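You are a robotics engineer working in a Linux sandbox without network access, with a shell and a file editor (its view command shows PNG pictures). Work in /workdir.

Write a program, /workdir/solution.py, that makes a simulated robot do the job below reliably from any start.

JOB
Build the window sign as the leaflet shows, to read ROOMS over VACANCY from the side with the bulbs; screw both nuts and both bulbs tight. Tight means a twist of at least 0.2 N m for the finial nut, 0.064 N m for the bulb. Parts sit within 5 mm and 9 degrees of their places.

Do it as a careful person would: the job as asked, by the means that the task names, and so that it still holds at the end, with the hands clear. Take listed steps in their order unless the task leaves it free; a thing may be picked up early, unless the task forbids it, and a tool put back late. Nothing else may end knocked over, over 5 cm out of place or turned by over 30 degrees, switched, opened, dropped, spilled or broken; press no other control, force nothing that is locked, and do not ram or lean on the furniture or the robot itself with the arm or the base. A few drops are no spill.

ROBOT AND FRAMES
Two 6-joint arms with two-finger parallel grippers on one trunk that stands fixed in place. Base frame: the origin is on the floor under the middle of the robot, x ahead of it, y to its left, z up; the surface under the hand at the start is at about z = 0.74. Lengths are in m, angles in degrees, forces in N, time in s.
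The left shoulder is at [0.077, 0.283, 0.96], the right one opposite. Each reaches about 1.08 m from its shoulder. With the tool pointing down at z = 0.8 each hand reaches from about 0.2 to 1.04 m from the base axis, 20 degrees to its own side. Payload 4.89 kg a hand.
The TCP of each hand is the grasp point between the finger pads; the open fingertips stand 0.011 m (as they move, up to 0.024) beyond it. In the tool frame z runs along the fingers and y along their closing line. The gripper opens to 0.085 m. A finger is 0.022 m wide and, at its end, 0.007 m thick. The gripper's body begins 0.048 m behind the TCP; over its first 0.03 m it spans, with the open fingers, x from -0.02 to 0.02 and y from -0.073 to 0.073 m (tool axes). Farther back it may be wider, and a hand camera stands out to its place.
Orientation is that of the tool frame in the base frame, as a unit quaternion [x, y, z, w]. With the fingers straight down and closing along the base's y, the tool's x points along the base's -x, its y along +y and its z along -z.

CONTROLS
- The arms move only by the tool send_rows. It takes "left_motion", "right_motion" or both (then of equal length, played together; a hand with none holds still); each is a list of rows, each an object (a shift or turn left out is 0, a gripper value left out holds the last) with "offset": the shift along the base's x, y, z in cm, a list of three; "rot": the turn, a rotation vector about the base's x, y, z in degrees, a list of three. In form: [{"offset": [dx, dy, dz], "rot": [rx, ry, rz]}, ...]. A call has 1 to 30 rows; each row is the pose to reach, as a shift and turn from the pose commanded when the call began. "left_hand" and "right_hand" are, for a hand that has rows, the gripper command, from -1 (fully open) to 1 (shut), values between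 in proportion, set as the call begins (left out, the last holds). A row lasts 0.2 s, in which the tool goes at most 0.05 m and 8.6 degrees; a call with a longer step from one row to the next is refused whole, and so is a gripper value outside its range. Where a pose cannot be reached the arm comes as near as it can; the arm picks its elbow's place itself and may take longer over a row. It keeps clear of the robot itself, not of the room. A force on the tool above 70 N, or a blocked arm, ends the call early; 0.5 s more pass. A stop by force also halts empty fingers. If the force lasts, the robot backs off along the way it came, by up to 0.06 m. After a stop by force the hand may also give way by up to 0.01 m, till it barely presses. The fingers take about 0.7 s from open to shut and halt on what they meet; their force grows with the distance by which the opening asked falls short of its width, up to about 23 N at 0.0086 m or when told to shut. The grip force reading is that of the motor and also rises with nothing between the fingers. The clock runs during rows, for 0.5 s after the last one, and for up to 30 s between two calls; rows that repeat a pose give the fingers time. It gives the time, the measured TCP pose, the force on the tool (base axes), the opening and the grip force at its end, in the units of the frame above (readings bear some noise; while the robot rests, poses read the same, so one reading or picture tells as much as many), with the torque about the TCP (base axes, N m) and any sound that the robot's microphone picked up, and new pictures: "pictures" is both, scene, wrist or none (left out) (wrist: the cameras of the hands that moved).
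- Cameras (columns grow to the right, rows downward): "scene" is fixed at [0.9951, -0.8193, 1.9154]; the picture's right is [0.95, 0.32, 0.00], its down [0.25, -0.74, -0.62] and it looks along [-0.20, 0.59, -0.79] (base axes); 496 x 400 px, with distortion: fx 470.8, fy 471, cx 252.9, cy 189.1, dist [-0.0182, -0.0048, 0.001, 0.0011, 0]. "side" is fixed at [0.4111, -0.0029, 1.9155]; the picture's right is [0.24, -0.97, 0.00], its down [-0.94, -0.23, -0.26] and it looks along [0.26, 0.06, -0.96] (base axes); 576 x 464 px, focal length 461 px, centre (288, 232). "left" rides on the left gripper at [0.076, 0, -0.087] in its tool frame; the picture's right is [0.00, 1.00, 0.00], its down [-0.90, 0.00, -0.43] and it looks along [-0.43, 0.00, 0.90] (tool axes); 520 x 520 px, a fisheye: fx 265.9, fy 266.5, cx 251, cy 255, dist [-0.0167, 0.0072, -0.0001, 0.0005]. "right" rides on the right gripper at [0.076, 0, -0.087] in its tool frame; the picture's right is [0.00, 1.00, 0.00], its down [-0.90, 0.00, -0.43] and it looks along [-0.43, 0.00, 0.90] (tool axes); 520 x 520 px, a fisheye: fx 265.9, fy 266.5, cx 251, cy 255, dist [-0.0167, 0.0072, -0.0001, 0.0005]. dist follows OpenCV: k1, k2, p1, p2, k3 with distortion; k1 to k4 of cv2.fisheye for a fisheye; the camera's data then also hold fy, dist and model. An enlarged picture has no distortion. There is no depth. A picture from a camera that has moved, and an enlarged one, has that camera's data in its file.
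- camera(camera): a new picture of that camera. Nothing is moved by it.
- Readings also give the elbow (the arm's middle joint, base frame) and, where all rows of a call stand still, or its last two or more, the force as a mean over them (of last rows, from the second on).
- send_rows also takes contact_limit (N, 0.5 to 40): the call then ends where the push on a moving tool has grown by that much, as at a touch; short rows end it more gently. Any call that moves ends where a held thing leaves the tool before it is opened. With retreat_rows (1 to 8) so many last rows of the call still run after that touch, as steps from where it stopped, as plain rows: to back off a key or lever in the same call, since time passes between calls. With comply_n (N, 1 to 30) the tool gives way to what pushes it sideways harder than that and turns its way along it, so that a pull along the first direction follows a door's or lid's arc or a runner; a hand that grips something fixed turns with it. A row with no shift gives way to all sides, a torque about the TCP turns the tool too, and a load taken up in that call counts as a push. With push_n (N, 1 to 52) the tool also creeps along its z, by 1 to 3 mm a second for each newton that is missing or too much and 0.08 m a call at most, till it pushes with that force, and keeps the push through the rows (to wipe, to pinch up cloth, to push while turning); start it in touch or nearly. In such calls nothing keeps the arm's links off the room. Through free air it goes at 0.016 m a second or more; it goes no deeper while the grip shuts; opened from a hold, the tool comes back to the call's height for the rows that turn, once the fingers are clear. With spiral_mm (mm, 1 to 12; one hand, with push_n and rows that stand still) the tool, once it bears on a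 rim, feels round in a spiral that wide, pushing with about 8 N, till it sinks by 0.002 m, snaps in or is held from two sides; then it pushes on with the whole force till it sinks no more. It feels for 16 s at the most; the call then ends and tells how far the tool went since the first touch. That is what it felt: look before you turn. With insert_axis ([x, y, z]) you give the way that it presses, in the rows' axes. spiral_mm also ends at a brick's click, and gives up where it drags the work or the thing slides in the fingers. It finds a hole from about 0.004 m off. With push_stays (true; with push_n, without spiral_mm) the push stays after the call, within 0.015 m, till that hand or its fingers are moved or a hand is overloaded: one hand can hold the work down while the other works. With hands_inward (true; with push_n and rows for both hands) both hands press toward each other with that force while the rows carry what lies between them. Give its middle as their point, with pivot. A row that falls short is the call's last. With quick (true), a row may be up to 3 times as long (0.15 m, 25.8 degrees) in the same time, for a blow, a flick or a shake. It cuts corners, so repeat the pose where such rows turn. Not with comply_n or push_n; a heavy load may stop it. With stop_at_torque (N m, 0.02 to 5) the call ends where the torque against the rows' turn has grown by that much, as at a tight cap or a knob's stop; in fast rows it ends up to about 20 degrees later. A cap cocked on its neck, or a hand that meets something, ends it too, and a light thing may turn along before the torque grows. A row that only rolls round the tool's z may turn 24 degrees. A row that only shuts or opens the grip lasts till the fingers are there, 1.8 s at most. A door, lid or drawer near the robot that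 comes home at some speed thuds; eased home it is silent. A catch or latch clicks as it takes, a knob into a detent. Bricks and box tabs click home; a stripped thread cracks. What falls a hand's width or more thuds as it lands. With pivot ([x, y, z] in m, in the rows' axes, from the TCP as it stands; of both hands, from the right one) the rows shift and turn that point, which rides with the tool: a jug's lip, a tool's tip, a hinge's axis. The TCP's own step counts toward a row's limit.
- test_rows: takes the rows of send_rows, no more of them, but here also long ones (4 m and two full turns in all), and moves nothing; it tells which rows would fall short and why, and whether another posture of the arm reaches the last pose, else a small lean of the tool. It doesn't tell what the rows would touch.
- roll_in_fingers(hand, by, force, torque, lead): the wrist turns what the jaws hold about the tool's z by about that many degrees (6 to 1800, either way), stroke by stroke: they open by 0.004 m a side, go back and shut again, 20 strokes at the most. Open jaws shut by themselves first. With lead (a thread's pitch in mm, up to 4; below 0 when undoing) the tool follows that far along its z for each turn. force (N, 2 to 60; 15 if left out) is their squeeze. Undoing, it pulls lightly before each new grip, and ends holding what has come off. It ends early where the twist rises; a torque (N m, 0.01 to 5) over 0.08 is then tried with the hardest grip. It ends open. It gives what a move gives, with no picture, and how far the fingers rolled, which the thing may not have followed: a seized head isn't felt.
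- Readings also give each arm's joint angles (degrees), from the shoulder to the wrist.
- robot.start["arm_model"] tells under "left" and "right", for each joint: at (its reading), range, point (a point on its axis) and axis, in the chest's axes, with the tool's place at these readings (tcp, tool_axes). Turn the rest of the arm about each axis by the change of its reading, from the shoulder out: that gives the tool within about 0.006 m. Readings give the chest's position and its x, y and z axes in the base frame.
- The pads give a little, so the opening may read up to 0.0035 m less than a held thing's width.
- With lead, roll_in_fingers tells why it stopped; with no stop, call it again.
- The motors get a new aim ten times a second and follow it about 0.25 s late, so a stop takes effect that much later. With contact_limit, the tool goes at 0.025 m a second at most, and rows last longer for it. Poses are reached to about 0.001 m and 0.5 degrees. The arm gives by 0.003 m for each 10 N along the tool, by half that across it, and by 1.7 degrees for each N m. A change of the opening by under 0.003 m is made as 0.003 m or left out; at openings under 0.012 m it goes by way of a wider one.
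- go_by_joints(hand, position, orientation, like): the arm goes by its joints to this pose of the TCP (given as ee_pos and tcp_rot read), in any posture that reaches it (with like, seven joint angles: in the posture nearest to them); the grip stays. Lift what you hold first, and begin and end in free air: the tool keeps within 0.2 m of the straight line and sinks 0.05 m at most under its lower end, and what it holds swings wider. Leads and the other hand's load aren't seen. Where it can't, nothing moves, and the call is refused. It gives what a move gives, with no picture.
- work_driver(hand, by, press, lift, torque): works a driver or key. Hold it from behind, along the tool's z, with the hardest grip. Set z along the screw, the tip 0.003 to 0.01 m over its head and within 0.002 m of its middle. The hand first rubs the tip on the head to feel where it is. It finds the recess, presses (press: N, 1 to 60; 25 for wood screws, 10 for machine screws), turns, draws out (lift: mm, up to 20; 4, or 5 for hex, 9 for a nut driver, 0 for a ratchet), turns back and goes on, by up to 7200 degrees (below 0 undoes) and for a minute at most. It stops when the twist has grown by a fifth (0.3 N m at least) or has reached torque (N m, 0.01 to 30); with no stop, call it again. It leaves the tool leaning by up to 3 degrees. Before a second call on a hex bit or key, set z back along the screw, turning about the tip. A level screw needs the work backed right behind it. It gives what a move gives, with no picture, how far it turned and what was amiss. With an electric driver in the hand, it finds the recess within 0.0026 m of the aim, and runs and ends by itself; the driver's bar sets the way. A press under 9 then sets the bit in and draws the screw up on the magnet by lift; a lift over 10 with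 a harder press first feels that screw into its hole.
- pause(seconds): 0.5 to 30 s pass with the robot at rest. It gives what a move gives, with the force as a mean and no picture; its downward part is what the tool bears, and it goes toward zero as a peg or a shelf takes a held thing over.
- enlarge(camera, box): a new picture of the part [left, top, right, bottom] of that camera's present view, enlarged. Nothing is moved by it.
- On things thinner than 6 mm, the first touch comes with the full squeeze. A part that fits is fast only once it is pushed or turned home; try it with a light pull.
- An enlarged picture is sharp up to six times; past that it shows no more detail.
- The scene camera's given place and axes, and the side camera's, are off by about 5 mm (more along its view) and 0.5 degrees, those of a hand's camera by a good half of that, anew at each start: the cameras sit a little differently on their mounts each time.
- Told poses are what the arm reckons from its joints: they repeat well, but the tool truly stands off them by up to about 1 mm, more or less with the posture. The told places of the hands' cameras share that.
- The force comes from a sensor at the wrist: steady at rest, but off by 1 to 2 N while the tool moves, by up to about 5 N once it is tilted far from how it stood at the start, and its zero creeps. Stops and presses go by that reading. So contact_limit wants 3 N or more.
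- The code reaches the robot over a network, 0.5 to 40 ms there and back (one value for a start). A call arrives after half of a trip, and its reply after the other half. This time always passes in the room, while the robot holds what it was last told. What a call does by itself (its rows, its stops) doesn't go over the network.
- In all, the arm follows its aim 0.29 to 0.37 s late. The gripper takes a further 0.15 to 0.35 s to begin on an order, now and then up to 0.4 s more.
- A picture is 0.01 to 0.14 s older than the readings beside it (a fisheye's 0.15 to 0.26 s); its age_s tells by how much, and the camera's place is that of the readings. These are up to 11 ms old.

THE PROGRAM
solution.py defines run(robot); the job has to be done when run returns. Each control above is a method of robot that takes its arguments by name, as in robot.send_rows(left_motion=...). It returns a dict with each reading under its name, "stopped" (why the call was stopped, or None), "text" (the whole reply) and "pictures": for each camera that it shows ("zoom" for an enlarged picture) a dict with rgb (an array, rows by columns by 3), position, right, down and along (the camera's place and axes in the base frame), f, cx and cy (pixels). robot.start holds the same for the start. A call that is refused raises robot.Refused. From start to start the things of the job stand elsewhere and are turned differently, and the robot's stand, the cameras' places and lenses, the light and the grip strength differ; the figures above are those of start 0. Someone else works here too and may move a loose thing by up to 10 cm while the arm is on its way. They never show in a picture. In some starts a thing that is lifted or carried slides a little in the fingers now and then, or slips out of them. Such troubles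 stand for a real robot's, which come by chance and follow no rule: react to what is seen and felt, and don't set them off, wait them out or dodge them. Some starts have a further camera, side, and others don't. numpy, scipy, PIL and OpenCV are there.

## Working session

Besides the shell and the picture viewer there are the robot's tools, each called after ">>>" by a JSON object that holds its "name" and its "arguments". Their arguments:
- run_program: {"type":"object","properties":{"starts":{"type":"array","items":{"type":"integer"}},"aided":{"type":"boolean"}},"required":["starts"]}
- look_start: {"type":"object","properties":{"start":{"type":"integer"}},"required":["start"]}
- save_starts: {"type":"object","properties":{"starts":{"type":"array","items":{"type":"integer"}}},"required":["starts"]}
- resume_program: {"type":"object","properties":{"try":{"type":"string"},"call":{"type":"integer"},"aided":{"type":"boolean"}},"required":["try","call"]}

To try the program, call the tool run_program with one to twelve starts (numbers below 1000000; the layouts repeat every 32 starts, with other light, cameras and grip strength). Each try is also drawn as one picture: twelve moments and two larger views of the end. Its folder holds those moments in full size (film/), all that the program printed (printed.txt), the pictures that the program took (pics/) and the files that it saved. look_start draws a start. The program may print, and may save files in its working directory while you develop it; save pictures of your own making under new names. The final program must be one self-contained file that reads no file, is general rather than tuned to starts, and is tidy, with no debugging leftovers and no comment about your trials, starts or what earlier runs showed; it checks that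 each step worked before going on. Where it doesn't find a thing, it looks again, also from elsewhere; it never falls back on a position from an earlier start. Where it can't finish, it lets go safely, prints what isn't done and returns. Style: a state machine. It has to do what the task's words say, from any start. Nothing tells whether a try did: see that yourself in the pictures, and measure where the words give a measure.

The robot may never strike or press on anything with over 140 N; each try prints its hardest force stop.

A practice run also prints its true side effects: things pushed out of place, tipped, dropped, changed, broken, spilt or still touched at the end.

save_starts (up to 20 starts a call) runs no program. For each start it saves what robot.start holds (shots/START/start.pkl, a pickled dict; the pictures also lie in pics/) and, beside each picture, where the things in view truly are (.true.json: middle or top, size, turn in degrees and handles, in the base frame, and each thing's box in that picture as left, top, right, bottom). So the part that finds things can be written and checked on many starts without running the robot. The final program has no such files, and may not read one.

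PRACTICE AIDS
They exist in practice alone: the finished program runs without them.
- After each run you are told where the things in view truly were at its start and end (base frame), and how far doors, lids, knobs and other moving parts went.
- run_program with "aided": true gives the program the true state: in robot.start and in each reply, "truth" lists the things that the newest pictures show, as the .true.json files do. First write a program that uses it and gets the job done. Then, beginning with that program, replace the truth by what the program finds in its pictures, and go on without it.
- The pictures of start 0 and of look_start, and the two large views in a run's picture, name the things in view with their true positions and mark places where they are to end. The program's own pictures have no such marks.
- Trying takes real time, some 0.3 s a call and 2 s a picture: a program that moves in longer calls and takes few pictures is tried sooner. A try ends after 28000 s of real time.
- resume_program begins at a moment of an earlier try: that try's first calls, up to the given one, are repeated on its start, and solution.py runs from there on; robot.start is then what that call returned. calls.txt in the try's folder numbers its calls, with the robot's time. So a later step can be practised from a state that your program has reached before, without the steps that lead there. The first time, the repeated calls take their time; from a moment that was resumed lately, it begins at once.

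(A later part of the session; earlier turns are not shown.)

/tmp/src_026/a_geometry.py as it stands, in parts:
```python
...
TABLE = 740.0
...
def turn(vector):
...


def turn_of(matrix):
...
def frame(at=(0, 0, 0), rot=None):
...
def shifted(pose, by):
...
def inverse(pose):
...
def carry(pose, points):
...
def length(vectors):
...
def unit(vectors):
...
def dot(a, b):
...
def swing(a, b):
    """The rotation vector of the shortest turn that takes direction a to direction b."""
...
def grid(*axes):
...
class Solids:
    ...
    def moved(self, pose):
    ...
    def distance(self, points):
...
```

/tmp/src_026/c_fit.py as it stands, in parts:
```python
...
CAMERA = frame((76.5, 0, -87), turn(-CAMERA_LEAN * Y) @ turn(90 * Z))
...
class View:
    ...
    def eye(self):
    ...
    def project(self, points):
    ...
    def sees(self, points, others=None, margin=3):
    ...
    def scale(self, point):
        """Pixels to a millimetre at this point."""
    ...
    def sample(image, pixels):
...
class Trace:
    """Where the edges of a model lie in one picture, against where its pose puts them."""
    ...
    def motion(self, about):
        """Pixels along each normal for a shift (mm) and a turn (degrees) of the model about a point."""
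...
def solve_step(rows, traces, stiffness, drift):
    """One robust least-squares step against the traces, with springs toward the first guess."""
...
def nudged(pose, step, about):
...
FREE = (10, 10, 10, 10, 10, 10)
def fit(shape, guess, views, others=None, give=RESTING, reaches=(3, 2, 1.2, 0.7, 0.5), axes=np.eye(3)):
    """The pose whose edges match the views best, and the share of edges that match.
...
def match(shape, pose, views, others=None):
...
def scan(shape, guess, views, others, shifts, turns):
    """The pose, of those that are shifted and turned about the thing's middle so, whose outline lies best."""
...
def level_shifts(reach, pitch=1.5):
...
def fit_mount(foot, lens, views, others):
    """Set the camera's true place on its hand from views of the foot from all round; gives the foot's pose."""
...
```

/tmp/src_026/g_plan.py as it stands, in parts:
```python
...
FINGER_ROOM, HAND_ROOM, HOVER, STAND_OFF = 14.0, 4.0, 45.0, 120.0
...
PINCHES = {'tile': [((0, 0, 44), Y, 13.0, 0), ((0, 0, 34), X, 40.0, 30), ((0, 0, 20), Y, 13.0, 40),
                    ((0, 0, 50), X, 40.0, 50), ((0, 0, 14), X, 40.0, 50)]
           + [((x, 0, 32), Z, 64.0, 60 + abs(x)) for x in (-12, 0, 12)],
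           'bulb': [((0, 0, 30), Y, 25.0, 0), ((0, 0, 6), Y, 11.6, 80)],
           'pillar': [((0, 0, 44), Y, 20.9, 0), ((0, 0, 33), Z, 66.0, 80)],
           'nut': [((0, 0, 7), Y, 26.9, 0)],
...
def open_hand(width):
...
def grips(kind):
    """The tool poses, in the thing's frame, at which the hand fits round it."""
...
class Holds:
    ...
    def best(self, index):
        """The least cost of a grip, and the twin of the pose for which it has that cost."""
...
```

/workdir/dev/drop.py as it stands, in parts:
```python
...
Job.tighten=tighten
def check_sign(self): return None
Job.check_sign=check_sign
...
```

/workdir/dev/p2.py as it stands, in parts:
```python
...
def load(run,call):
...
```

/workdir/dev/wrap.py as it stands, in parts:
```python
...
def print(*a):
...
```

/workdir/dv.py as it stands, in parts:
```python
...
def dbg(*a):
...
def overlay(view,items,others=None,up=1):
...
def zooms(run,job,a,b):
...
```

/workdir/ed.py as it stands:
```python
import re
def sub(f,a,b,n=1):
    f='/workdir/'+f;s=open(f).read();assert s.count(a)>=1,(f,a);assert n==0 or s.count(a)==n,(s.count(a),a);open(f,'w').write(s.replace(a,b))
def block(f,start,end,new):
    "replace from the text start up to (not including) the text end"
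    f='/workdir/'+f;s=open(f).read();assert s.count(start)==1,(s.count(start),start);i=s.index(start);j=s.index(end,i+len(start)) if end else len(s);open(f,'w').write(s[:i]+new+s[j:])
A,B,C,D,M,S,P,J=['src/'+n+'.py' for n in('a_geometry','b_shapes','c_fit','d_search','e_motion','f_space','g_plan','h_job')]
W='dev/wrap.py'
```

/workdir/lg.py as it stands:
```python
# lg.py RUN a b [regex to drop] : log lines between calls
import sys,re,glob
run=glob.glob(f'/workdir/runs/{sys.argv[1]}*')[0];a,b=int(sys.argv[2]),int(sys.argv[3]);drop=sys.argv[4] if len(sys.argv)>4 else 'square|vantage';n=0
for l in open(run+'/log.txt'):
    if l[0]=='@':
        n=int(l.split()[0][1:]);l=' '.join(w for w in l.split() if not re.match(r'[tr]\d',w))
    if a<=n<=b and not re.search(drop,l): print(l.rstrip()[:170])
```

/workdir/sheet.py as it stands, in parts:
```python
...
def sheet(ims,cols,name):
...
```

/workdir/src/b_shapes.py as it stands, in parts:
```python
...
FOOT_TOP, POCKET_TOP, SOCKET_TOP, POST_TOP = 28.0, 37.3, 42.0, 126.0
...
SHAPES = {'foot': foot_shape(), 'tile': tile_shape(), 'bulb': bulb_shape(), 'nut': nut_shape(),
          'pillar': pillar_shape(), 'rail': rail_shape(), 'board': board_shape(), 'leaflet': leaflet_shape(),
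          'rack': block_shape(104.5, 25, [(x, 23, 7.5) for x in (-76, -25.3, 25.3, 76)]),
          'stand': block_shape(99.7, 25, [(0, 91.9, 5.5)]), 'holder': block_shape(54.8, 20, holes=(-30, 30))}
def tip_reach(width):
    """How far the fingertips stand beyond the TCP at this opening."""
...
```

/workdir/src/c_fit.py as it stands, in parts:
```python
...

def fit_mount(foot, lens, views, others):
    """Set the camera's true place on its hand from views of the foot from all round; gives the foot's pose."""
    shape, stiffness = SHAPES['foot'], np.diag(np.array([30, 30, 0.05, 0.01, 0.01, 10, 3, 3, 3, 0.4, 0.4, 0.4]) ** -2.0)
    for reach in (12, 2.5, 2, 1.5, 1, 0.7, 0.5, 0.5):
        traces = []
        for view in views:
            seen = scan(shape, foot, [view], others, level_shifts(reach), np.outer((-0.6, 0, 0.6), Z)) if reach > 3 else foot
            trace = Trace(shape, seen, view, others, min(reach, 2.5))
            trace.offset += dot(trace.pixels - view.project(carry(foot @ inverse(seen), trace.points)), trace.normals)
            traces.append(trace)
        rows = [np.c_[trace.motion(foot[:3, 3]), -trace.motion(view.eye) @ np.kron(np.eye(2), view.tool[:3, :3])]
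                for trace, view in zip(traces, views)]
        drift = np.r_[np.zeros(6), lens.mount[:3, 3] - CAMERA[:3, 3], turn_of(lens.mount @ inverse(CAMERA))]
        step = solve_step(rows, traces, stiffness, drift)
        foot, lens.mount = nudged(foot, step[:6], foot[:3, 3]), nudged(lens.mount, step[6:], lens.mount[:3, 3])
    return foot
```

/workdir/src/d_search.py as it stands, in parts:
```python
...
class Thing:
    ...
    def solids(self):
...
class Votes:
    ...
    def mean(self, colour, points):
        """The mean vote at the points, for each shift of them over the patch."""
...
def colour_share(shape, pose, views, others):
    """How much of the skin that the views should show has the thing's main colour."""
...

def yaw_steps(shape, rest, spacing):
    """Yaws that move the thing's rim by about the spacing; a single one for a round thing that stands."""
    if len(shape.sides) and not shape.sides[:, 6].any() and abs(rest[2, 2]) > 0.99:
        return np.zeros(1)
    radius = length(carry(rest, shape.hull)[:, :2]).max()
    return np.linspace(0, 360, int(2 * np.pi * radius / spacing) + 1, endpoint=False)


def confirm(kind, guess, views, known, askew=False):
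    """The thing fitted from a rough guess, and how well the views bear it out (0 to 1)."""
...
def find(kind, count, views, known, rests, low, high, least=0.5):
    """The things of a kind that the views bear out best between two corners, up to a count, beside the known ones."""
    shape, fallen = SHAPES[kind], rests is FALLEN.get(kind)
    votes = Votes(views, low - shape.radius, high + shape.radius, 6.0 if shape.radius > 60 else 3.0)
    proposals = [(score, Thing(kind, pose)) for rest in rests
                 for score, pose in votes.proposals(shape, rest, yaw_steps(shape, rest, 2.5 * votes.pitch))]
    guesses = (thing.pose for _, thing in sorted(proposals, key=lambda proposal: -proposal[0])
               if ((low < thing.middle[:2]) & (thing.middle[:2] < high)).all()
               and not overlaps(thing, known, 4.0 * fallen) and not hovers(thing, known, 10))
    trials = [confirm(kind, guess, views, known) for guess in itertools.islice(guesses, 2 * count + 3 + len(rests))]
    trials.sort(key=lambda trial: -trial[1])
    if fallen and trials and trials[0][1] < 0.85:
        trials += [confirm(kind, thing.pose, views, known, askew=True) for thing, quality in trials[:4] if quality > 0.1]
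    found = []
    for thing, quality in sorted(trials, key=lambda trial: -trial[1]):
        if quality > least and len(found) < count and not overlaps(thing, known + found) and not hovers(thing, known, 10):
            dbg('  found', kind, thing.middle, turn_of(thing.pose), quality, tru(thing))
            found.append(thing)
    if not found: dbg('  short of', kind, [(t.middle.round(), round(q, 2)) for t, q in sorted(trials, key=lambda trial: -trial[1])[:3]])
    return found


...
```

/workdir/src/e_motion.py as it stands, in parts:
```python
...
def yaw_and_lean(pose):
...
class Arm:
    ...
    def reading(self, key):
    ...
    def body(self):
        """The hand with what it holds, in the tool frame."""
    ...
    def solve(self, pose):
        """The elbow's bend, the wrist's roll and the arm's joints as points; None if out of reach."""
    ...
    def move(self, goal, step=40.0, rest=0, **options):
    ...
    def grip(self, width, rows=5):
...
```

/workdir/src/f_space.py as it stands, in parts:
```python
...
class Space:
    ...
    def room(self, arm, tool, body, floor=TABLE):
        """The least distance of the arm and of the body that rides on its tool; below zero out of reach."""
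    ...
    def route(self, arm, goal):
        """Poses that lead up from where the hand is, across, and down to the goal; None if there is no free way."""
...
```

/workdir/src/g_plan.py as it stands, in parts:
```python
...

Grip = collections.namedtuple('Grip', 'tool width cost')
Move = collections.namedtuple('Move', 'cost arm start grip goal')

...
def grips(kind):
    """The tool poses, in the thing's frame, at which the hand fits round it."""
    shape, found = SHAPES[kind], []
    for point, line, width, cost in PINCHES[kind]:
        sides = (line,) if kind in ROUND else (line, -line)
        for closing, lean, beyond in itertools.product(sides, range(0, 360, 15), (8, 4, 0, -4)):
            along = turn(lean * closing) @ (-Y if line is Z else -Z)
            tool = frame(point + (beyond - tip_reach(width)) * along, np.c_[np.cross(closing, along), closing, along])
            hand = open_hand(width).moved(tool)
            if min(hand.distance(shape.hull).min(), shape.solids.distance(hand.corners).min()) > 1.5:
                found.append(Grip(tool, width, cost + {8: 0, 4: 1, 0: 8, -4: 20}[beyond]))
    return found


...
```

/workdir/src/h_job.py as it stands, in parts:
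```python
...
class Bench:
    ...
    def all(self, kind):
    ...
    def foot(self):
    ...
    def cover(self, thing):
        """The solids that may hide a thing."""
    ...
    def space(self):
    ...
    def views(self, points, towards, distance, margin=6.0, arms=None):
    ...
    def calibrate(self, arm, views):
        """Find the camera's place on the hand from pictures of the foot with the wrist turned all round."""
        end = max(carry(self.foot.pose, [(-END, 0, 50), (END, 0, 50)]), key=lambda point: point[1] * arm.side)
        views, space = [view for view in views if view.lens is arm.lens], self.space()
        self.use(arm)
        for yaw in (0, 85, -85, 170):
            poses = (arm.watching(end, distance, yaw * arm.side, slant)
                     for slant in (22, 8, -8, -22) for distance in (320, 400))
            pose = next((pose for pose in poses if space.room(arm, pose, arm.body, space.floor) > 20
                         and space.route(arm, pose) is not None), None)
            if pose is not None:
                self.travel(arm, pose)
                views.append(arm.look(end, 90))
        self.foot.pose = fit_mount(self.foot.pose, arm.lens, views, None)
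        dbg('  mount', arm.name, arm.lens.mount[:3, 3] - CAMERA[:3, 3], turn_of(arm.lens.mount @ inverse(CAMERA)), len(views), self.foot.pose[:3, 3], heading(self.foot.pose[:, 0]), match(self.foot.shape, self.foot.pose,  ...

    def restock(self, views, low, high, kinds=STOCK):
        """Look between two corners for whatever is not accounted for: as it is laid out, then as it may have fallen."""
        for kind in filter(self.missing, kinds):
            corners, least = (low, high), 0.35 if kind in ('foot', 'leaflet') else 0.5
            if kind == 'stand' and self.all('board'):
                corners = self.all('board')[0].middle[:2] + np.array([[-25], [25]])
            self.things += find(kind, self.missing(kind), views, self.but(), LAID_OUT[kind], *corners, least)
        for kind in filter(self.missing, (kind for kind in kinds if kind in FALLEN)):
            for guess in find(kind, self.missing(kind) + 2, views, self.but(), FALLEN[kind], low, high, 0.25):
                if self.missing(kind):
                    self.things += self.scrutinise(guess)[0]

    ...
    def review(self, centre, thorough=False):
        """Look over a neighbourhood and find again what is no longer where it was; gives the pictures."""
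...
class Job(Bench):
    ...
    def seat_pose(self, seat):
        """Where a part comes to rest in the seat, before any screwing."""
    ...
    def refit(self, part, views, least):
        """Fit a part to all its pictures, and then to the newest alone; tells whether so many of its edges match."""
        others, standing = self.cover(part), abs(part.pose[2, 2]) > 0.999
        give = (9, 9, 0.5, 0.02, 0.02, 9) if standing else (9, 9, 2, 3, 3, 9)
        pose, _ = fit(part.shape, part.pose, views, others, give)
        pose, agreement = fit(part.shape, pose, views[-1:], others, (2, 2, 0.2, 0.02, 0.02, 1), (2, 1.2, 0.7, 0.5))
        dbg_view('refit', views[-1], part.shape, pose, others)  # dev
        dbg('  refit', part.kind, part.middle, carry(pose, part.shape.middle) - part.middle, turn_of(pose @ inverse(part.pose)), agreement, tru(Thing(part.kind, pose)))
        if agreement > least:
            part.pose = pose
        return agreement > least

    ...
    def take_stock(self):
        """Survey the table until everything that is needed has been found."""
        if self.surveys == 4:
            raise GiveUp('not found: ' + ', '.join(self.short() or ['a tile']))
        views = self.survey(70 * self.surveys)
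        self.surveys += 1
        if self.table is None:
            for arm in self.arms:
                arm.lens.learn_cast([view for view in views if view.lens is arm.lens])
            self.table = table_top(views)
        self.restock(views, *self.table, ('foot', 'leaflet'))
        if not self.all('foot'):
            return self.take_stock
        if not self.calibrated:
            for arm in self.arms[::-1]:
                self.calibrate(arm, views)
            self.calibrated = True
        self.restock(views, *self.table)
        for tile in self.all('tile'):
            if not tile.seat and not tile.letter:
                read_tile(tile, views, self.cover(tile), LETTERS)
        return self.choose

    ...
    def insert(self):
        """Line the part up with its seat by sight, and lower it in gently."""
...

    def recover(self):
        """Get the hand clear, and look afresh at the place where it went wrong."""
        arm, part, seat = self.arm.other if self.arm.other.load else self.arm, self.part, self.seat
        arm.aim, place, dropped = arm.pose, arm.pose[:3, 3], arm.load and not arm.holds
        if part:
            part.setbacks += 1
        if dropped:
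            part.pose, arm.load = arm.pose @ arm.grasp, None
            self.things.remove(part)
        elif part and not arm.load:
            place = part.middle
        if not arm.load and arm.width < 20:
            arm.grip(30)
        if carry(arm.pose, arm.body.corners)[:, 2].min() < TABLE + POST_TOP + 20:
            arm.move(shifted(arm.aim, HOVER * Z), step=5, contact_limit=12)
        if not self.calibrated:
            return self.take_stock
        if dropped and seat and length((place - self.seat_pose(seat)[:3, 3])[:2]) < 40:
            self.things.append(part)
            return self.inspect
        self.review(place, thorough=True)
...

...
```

```bash
cd /workdir && cat > /tmp/t.py <<'E'
import sys;sys.path.insert(0,'/workdir/dev');sys.path.insert(0,'/workdir')
from p2 import *
job=load('029_start79',473)
sp=job.space()
for arm in job.arms:
    print(arm.name,arm.aim[:3,3],yaw_and_lean(arm.aim),arm.width,arm.solve(arm.aim) and arm.solve(arm.aim)[:2],sp.room(arm,arm.aim,arm.body),sp.route(arm,arm.rest) is not None,arm.reading('joint angles'))
print(job.part.middle)
E
python /tmp/t.py; python lg.py 029_start78 425 560 'square|vantage|sight|gone|found|short|round|read|choose|examine' | cut -c1-150 | head -40
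```

```text
left [ 399.9  559.4 1099.2] (np.float64(0.3437736457600318), array([ 0.12, -0.23,  0.  ])) 25.5 (np.float64(113.2026891121628), np.float64(-43.40135998751622)) 30.0 True [-43.7 -20.7   0.  113.1  92.6  90.  -43.4]
right [872.6  27.4 923.4] (np.float64(-88.69230716555232), array([15.2, -0.4,  0. ])) 30.0 (np.float64(15.140752650441211), np.float64(-106.05910524384657)) 7.657768284992358 False [ 16.7  69.4   0.   14.9  89.1  75.5 106. ]
[874.02  32.21 891.45]
  refit tile [640.3 166.1 759.75] [-0.72 -0.01 -0.05] [-0.18 -0.17 -0.17] 0.96 T[0.6 1.1 -0.3] 16/90
@436 p153 plan tile A
  note plan B (left,64.00,90.00) 89.80
@436 p153 pick tile A
  refit tile [639.57 166.08 759.7] [-0.82 -0.05 0.65] [0.24 -0.2 0.2] 0.86 T[-0.2 1 0.3] 16/90
  shut 60.80 [1.2 1.4 1.8] 23.50
!! pick: stopped in row 3 (left hand): the held thing left the tool; the commanded pose is now the measured one
@443 p154 recover tile A
  refit tile [649.97 161.55 759.75] [-0.34 -0.14 -0.16] [0.03 -0.17 -0.19] 0.95 T[0.6 0.4 -0.4] 14/90
@466 p163 plan tile A
  note plan B (left,64.00,90.00) 89.98
@466 p163 pick tile A
  refit tile [649.63 161.41 759.59] [-1.57 -0.34 1.85] [-0.41 -0.92 -0.2] 0.75 T[-0.9 0.1 1.4] 14/90
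  shut 60.50 [2.2 1.7 1.7] 26.80
!! pick: stopped in row 3 (left hand): the held thing left the tool; the commanded pose is now the measured one
@473 p164 recover tile A
@485 p168 deliver tile A
@487 p168 set_down tile A
!! set_down: the tile has left the fingers
@488 p168 recover tile A
  refit tile [658.58 158.54 759.91] [-0.71 -0.02 -0.35] [0.02 -0.18 0.13] 0.96 T[0.9 0.5 -0.4] 17/90
@512 p177 plan tile A
  note plan B (left,64.00,90.00) 89.96
@512 p177 pick tile A
  refit tile [657.87 158.52 759.56] [-1.51 -0.26 1.69] [-0.38 -0.84 -0.18] 0.75 T[-0.6 0.3 1.2] 17/90
  shut 61.20 [-0.7 2.1 0.5] 26.00
!! pick: stopped in row 3 (left hand): the held thing left the tool; the commanded pose is now the measured one
@519 p178 recover tile A
  refit tile [660.56 181.53 758.77] [0.06 0.2 0.19] [0.14 -0.12 -0.06] 0.96 T[1.6 0.7 -1] 4/90
  refit tile [660.61 181.72 758.96] [0.07 -0.05 0.02] [-0.02 0 -0.02] 0.95 T[1.7 0.7 -1] 4/90
@545 p188 plan tile
  plan left None 53.93 pick (-85.51,[-29.78 -2.54 0]) place [848 360 740] (90.00,[-60 0 0]) [-6.93 0 40]
@545 p188 pick tile
  refit tile [660.68 181.68 758.98] [-0.27 -0.38 -0.2] [-0.03 -0.08 0.03] 0.94 T[1.4 0.3 -1.2] 4/90
  shut 13.70 [-0.6 -0.1 0.7] 27.70
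  regard [-0.52 1.19 -1.19] [0.1 -0.39 0.02] 0.96 0.96 13.70
@553 p190 deliver tile
@553 p190 set_down tile
  regard [0.02 0.06 -0.16] [0.01 0.02 -0.19] 0.97 0.97 13.70
```

```bash
cd /workdir && cat > /tmp/t.py <<'E'
import sys;sys.path.insert(0,'/workdir/dev');sys.path.insert(0,'/workdir')
from p2 import *
for run,call in (('029_start78',443),('029_start78',473),('029_start77',978),('029_start77',1027),('029_start77',1084),('029_start77',1141),('029_start77',1209),('029_start77',1266),('029_start77',1317)):
    job=load(run,call);m=job.move;tool=m.start@m.grip.tool
    print(call,m.grip.width,m.grip.cost,'tip',carry(m.grip.tool,tip_reach(m.grip.width)*Z),'along',m.grip.tool[:3,2],'lean',yaw_and_lean(tool)[1],'tipz',carry(tool,tip_reach(m.grip.width)*Z)[2],'yup',tool[2,1].round(2))
E
python /tmp/t.py; python lg.py 029_start77 945 1330 'square|vantage|sight|gone|found|short|round|read|choose|examine|board side|@' | cut -c1-130 | grep -E -B1 "shut" | grep -v '^--'| head -24; python zp.py 029_start78 4 0.6 153:155 164
```

```text
443 64.0 92 tip [-14.    -3.46  32.  ] along [0.5  0.87 0.  ] lean [  8.91 -59.48   0.  ] tipz 773.692728044254 yup 0.0
473 64.0 92 tip [-14.    -3.46  32.  ] along [0.5  0.87 0.  ] lean [ 14.91 -58.29   0.  ] tipz 773.5770131758582 yup 0.0
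978 73.0 80 tip [46.96  3.86 36.5 ] along [ 0.26 -0.97  0.  ] lean [-12.8  -5.6   0. ] tipz 754.6962532713734 yup -0.2
1027 73.0 68 tip [-48.    0.   36.5] along [ 0. -1.  0.] lean [  1.5  -17.92   0.  ] tipz 759.0597787425348 yup 0.3
1084 73.0 80 tip [48.   4.  36.5] along [ 0. -1.  0.] lean [-0.39 -1.79  0.  ] tipz 746.0294936317058 yup 0.03
1141 73.0 80 tip [48.   4.  36.5] along [ 0. -1.  0.] lean [-0.25 -2.21  0.  ] tipz 745.8882620876193 yup 0.04
1209 73.0 68 tip [48.   0.  36.5] along [ 0. -1.  0.] lean [ 0.43  1.33 -0.  ] tipz 742.5606723197382 yup -0.02
1266 73.0 80 tip [48.   4.  36.5] along [ 0. -1.  0.] lean [-0.53 -2.79  0.  ] tipz 746.0301735918259 yup 0.05
1317 73.0 80 tip [48.   4.  36.5] along [ 0. -1.  0.] lean [ 0.56 -1.46  0.  ] tipz 745.7484403232593 yup 0.03
  refit board [579.3 -157.44 756.38] [1.36 -0.93 2.93] [-0.76 -1.3 -0.75] 0.57 T[-0.3 0.6 0.3] -121/101
  shut 16.10 [-0.8 -0.4 -0.2] 1.40
  refit board [592.06 -154.38 755.65] [0.99 -0.65 2.05] [0.24 -0.8 0.37] 0.48 T[-1 1 0.7] -96/107
  shut 0.00 [1 -0.6 0.6] 19.60
  refit board [554.3 -146.97 741.7] [0.87 0.05 1.16] [-1.24 -5.5 -0.43] 0.82 T[-0.8 2.1 -1.1] -92/90
  shut 0.00 [1.7 -0.5 1.6] 19.30
  refit board [543.84 -133.38 741.63] [0.79 0.51 1.22] [-1.09 -4.66 -0.41] 0.83 T[-0.4 2.1 -1.2] -90/90
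  shut 0.00 [0.7 -0.6 14.2] 22.20
  refit board [557.21 -133.37 741.75] [0.88 0.26 1.08] [-1.53 -5.7 -0.42] 0.82 T[0.1 1.9 -1.2] -93/90
  shut 0.00 [-0.1 -0.4 3.6] 23.50
  refit board [564.59 -133.66 742.83] [0.97 -0.36 -0.42] [-1.4 -2.25 -0.38] 0.98 T[0.6 1 -1.6] -97/90
  shut 74.80 [0.1 -0.7 3.5] 28.60
  refit board [573.67 -131.89 741.75] [0.27 0.37 0.39] [-1.74 -2.68 -0.52] 0.82 T[-1.1 1.5 -1.9] -96/90
  shut 0.00 [-5.1 -0.7 19.1] 22.70
  refit board [575.64 -129.71 742.7] [1.48 -1.15 -0.07] [-0.99 -0.87 -0.32] 0.99 T[1.1 0.1 -1.4] -90/90
  shut 76.80 [1.4 -0.6 0.2] 28.50
  refit board [533.07 -75.89 741.51] [-0.03 0.02 0.85] [0.63 -0.28 0.04] 0.90 T[0 0.1 -1.6] -60/90
  shut 0.00 [-1.1 -1.1 3.6] 19.10
4
```

View /tmp/a.png

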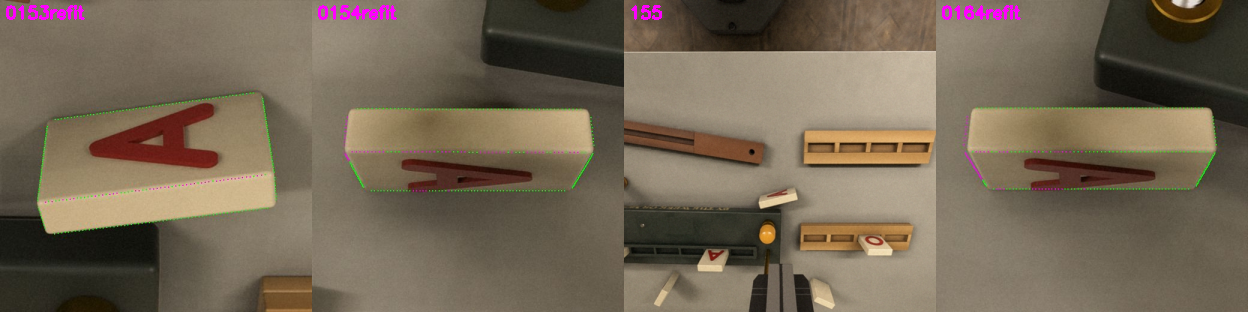

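```bash
cd /workdir && cat > /tmp/e.py <<'E'
from ed import *
block(P,"        for closing, lean, beyond in itertools.product(","    return found",'''        for closing, lean, beyond in itertools.product(sides, range(0, 360, 15), DEPTHS):
            along = turn(lean * closing) @ (-Y if line is Z else -Z)
            tool = frame(point + (beyond - tip_reach(width)) * along, np.c_[np.cross(closing, along), closing, along])
            hand, pad = open_hand(width).moved(tool), carry(tool, PAD + tip_reach(width) * Z)
            if (min(hand.distance(shape.hull).min(), shape.solids.distance(hand.corners).min()) > 1.5
                    and np.sum(shape.solids.distance(pad) < 0) > 70):
                found.append(Grip(tool, width, cost + DEPTHS[beyond]))
''')
sub(P,'''
Grip = collections''','''
# How far beyond such a point the fingertips may go, with a cost; and a pad in square millimetres, from its tip.
DEPTHS = {8: 0, 4: 1, 2: 4, 0: 10, -4: 20}
PAD = grid(np.arange(-10.5, 11), [0], np.arange(-29.5, 0))

Grip = collections''')
sub(D,'''def yaw_steps(''','''def levelled(thing, others):
    """The thing's pose, set flat on the table if it nearly is so and has nothing else to lean on."""
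    up, hull = thing.pose[2, :3], thing.hull
    axis = np.abs(up).argmax()
    if thing.kind == 'bulb' or abs(up[axis]) < 0.99 or hull[:, 2].min() > TABLE + 3 or others.distance(hull).min() < 3:
        return thing.pose
    pose = nudged(thing.pose, np.r_[0, 0, 0, swing(thing.pose[:3, axis] * np.sign(up[axis]), Z)], thing.middle)
    return shifted(pose, (TABLE - carry(pose, thing.shape.hull)[:, 2].min()) * Z)


def yaw_steps(''')
block(J,"        others, standing = self.cover(part)","        pose, agreement = fit(part.shape, pose, views[-1:]",'''        others = self.cover(part)
        guess = levelled(part, others)
        level = part.kind != 'bulb' and np.abs(guess[2, :3]).max() > 0.9995 or guess[2, 2] > 0.999
        pose, _ = fit(part.shape, guess, views, others, (9, 9, 0.5, 0.02, 0.02, 9) if level else (9, 9, 2, 3, 3, 9))
''')
block(J,"    def recover(self):","    def check_sign",'''    def back_off(self, arm):
        """Take a hand that is low or hemmed in up and, at the end of its reach, toward its shoulder."""
        arm.aim = arm.pose
        if not arm.load and arm.width < 20:
            arm.grip(30)
        low = carry(arm.aim, arm.body.corners)[:, 2].min() < TABLE + POST_TOP + 20
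        if low or self.space().route(arm, arm.rest) is None:
            inward = unit((arm.shoulder - arm.aim[:3, 3]) * (1, 1, 0))
            goals = [shifted(arm.aim, HOVER * Z + by * inward) for by in (0, 15, 30, -30, 60)]
            arm.move(next(filter(arm.solve, goals), goals[0]), step=5, contact_limit=12)

    def recover(self):
        """Get the hand clear, and look afresh at the place where it went wrong."""
        arm, part, seat = self.arm.other if self.arm.other.load else self.arm, self.part, self.seat
        place, dropped = arm.pose[:3, 3], arm.load and not arm.holds
        if part:
            part.setbacks += 1
        if dropped:
            arm.load = None
            self.things.remove(part)
        elif part and not arm.load:
            place = part.middle
        for each in (arm, arm.other):
            self.back_off(each)
        if not self.calibrated:
            return self.take_stock
        if dropped and seat and length((place - self.seat_pose(seat)[:3, 3])[:2]) < 40:
            part.pose = self.seat_pose(seat)
            self.things.append(part)
            return self.inspect
        self.review(place, thorough=True)
        if arm.load:
            if part.setbacks >= 3:
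                self.seat = self.goal = part.home = None
            return self.deliver
        return self.inspect if seat and seat.part is part is not None and not seat.done else self.choose

''')
E
python /tmp/e.py; python - <<'E'
import sys;sys.path.insert(0,'/workdir')
from dv import *
for k in PINCHES: print(k,len(grips(k)),end='; ')
E
grep -E "short|found (board|stand|leaf|holder|rack)|take_stock" runs/029_start78/log.txt | head -14 | cut -c1-150
```

```text
tile 1812; bulb 176; pillar 240; nut 119; rail 720; board 600; foot 16; @0 p0 t0 r0 take_stock  
  short of foot (([727 -41 803],0.23),([793 4 803],0.06),([874 -199 803],0.06))
  found leaflet [1022.28 26.12 871.11] [-0 -0 -90.08] 0.78 
@43 p16 t92 r53 take_stock  
  found board [862.98 -339.48 785.99] [0 -0 66.86] 0.67 T[1 -0.5 -0] -113/0
  found stand [863.16 -339.68 748.11] [-0 -0 66.92] 0.97 
  found rack [728.84 308.15 747.94] [0 -0 89.96] 0.77 
  found rack [568.75 308.2 748.02] [-0 -0 89.97] 0.75 
  found holder [588.72 -445.25 748.01] [-0 0 179.76] 0.84 
  short of bulb (([766 -272 753],0.02),([736 -248 753],0.01),([637 -183 753],0.00))
  short of tile (([813 126 778],0.27),([647 -356 772],0.14),([630 -371 772],0.12))
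  short of tile (([764 82 864],0.05),([783 144 852],0.04),([794 134 838],0.02))
  short of tile (([642 155 772],0.46),([638 178 772],0.46),([641 155 778],0.41))
  short of tile (([647 173 772],0.47),([653 150 772],0.41),([648 173 778],0.34))
```

```bash
cd /workdir && cat > /tmp/t.py <<'E'
import sys;sys.path.insert(0,'/workdir/dev');sys.path.insert(0,'/workdir')
from p2 import *
import dv
for run in('029_start78','029_start77','028_start72'):
    S=pickle.load(open(f'/workdir/runs/{run}/states.pkl','rb'));job=load(run,[k for k in sorted(S) if S[k]['state']=='examine'][0])
    for a in job.arms: a.lens.mount=CAMERA
    vs=zooms(run,job,1,16);foot=job.foot
    th,q=confirm('foot',foot.pose,vs,[])
    probes=foot.hull[::len(foot.hull)//40+1];merit=[v.sees(probes).mean()*v.scale(foot.middle)**.5 for v in vs];best=[vs[i] for i in np.argsort(merit)[::-1][:5]]
    print(run,q,th.middle-foot.middle,match(foot.shape,th.pose,best),[round(colour_share(foot.shape,th.pose,[v],None),2) for v in best],[round(fit(foot.shape,foot.pose,[v],None,FREE)[1],2) for v in best])
    if run.endswith('78'):
        sheet([overlay(v,[(foot.shape,th.pose)]) for v in best[:3]],3,'/tmp/a.png')
        for v in best:
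            sk=carry(th.pose,foot.shape.skin[(foot.shape.skin_colours=='dark')&(foot.shape.skin_normals[:,2]>.9)]);sk=sk[v.sees(sk)]
            print(np.percentile(v.sample(v.tints,v.project(sk))-v.grey,[20,50,80],axis=0).T.round(3).tolist())
E
python /tmp/t.py
```

```text
029_start78 0.47737319030724845 [ 3.58 -3.15  0.  ] 0.47737319030724845 [np.float64(0.93), np.float64(0.83), np.float64(0.89), np.float64(0.65), np.float64(0.89)] [np.float64(0.4), np.float64(0.43), np.float64(0.86), np.float64(0.85), np.float64(0.27)]
[[-0.086, -0.069, -0.052], [-0.073, -0.043, -0.025], [-1.251, -0.971, -0.827]]
[[-0.088, -0.07, -0.047], [-0.12, -0.053, -0.036], [-1.323, -0.959, -0.839]]
[[-0.106, -0.088, -0.069], [-0.099, -0.08, -0.06], [-1.362, -1.088, -0.986]]
[[-0.058, -0.043, -0.027], [-0.118, -0.023, 0.004], [-1.458, -0.818, -0.594]]
[[-0.081, -0.061, -0.043], [-0.086, -0.054, -0.033], [-1.205, -0.951, -0.831]]
029_start77 0.5857653867423448 [-0.19  3.25 -0.  ] 0.5857653867423448 [np.float64(0.91), np.float64(0.86), np.float64(0.93), np.float64(0.93), np.float64(0.93)] [np.float64(0.88), np.float64(0.92), np.float64(0.67), np.float64(0.77), np.float64(0.85)]
028_start72 0.5345123563679955 [0.98 0.47 0.02] 0.5345123563679955 [np.float64(0.95), np.float64(0.84), np.float64(0.83), np.float64(0.94), np.float64(0.86)] [np.float64(0.78), np.float64(0.49), np.float64(0.55), np.float64(0.96), np.float64(0.92)]
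```

View /tmp/a.png

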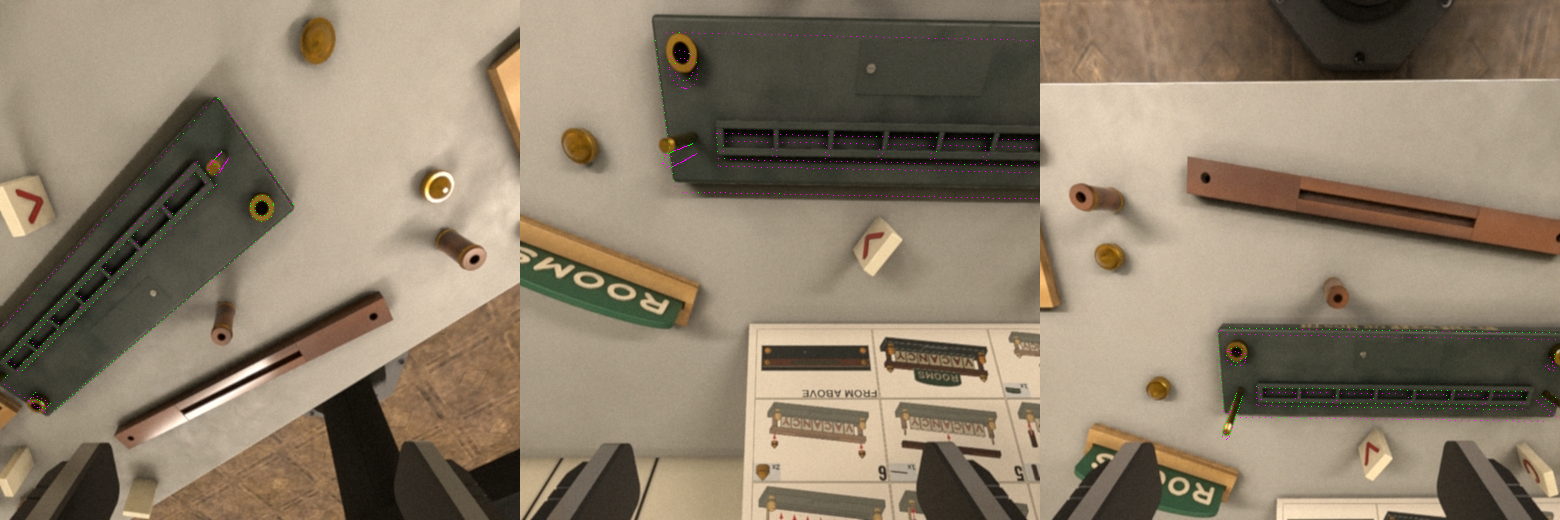

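```bash
cd /workdir && grep -h mount runs/02[4-9]*/log.txt | awk '{print $NF}' | sort -n | sed -n '1,3p;$p' | tr '\n' ' '; cat > /tmp/e.py <<'E'
from ed import *
block(J,"        self.foot.pose = fit_mount(self.foot.pose","        dbg('  mount'",'''        fits = [fit_mount(self.foot.pose @ frame(rot=turn(yaw * Z)), arm.lens, views) for yaw in (0, 180)]
        agreement, self.foot.pose, arm.lens.mount = max(fits, key=lambda option: option[0])
        dbg('  fits', [one[0] for one in fits])
''')
sub(J,"match(self.foot.shape, self.foot.pose, views))\n","match(self.foot.shape, self.foot.pose, views))\n        return agreement > 0.6\n")
sub(J,'''"""Find the camera's place on the hand from pictures of the foot with the wrist turned all round."""''','''"""Find the camera's place on the hand from pictures of the foot with the wrist turned all round, if it can."""''')
sub(J,'''        if not self.all('foot'):
            return self.take_stock
        if not self.calibrated:
            for arm in self.arms[::-1]:
                self.calibrate(arm, views)
            self.calibrated = True
''','''        if not self.all('foot'):
            return self.take_stock
        self.calibrated = self.calibrated or all(self.calibrate(arm, views) for arm in self.arms[::-1])
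        if not self.calibrated:
            self.things.remove(self.foot)
            return self.take_stock
''')
sub(J,"corners, least = (low, high), 0.35 if kind in ('foot', 'leaflet') else 0.5","corners, least = (low, high), {'foot': 0.1, 'leaflet': 0.3}.get(kind, 0.5)")
block(C,"def fit_mount(",None,'''def fit_mount(foot, lens, views):
    """From views of the foot from all round: the share of edges that match, the foot's pose and the camera's mount."""
    shape, lens.mount = SHAPES['foot'], CAMERA
    stiffness = np.diag(np.array([30, 30, 0.05, 0.01, 0.01, 10, 3, 3, 3, 0.4, 0.4, 0.4]) ** -2.0)
    for reach in (13.5, 6, 2.5, 2, 1.5, 1, 0.7, 0.5, 0.5):
        traces, rows = [], []
        for view in views:
            seen = foot
            if reach > 3:
                seen = scan(shape, foot, [view], None, level_shifts(reach), np.outer((-0.6, 0, 0.6), Z))
            trace = Trace(shape, seen, view, None, min(reach, 2.5))
            trace.offset += dot(trace.pixels - view.project(carry(foot @ inverse(seen), trace.points)), trace.normals)
            traces.append(trace)
            of_camera = -trace.motion(view.eye) @ np.kron(np.eye(2), view.tool[:3, :3])
            rows.append(np.c_[trace.motion(foot[:3, 3]), of_camera])
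        drift = np.r_[np.zeros(6), lens.mount[:3, 3] - CAMERA[:3, 3], turn_of(lens.mount @ inverse(CAMERA))]
        step = solve_step(rows, traces, stiffness, drift)
        foot, lens.mount = nudged(foot, step[:6], foot[:3, 3]), nudged(lens.mount, step[6:], lens.mount[:3, 3])
    return match(shape, foot, views), foot, lens.mount


''')
E
python /tmp/e.py; cat > /tmp/t.py <<'E'
import sys;sys.path.insert(0,'/workdir/dev');sys.path.insert(0,'/workdir')
from p2 import *
for run,a,b in(('029_start78',17,40),('029_start77',1,24)):
    S=pickle.load(open(f'/workdir/runs/{run}/states.pkl','rb'));job=load(run,[k for k in sorted(S) if S[k]['state']=='examine'][0])
    vs=zooms(run,job,a,b)
    for arm in job.arms:
        m=arm.lens.mount;t=time.time()
        for yaw in (0,180):
            r=fit_mount(shifted(job.foot.pose,(5,-6,0))@frame(rot=turn(yaw*Z)),arm.lens,[v for v in vs if v.lens is arm.lens]);print(round(r[0],2),r[1][:3,3]-job.foot.pose[:3,3],r[2][:3,3]-m[:3,3],end=' | ')
        print(round(time.time()-t))
E
python /tmp/t.py
```

```text
0.77 0.83 0.85 0.95 0.77 [ 0.   -0.    0.01] [ 0.02 -0.   -0.  ] | 0.18 [ 0.33 -2.69  0.01] [ 2.43 -2.52 -2.35] | 4
0.85 [-0.07 -0.57  0.02] [-0.27  0.15 -0.02] | 0.21 [-1.35 -1.77  0.01] [ 3.74 -0.66 -1.14] | 5
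0.89 [-0.01 -0.01 -0.02] [0.02 0.01 0.03] | 0.23 [-0.16 -3.45 -0.  ] [ 3.41  0.78 -1.81] | 4
0.86 [-0.38  1.53  0.02] [-0.07  0.12  0.06] | 0.16 [-1.28 -8.71  0.01] [-1.25 -0.42  3.79] | 5
```

```bash
cd /workdir && sed -i 's/return agreement > 0.6$/return agreement > 0.55/' src/h_job.py && python build.py dev -h "_Count.n>1400"
```

```text
(no output)
```

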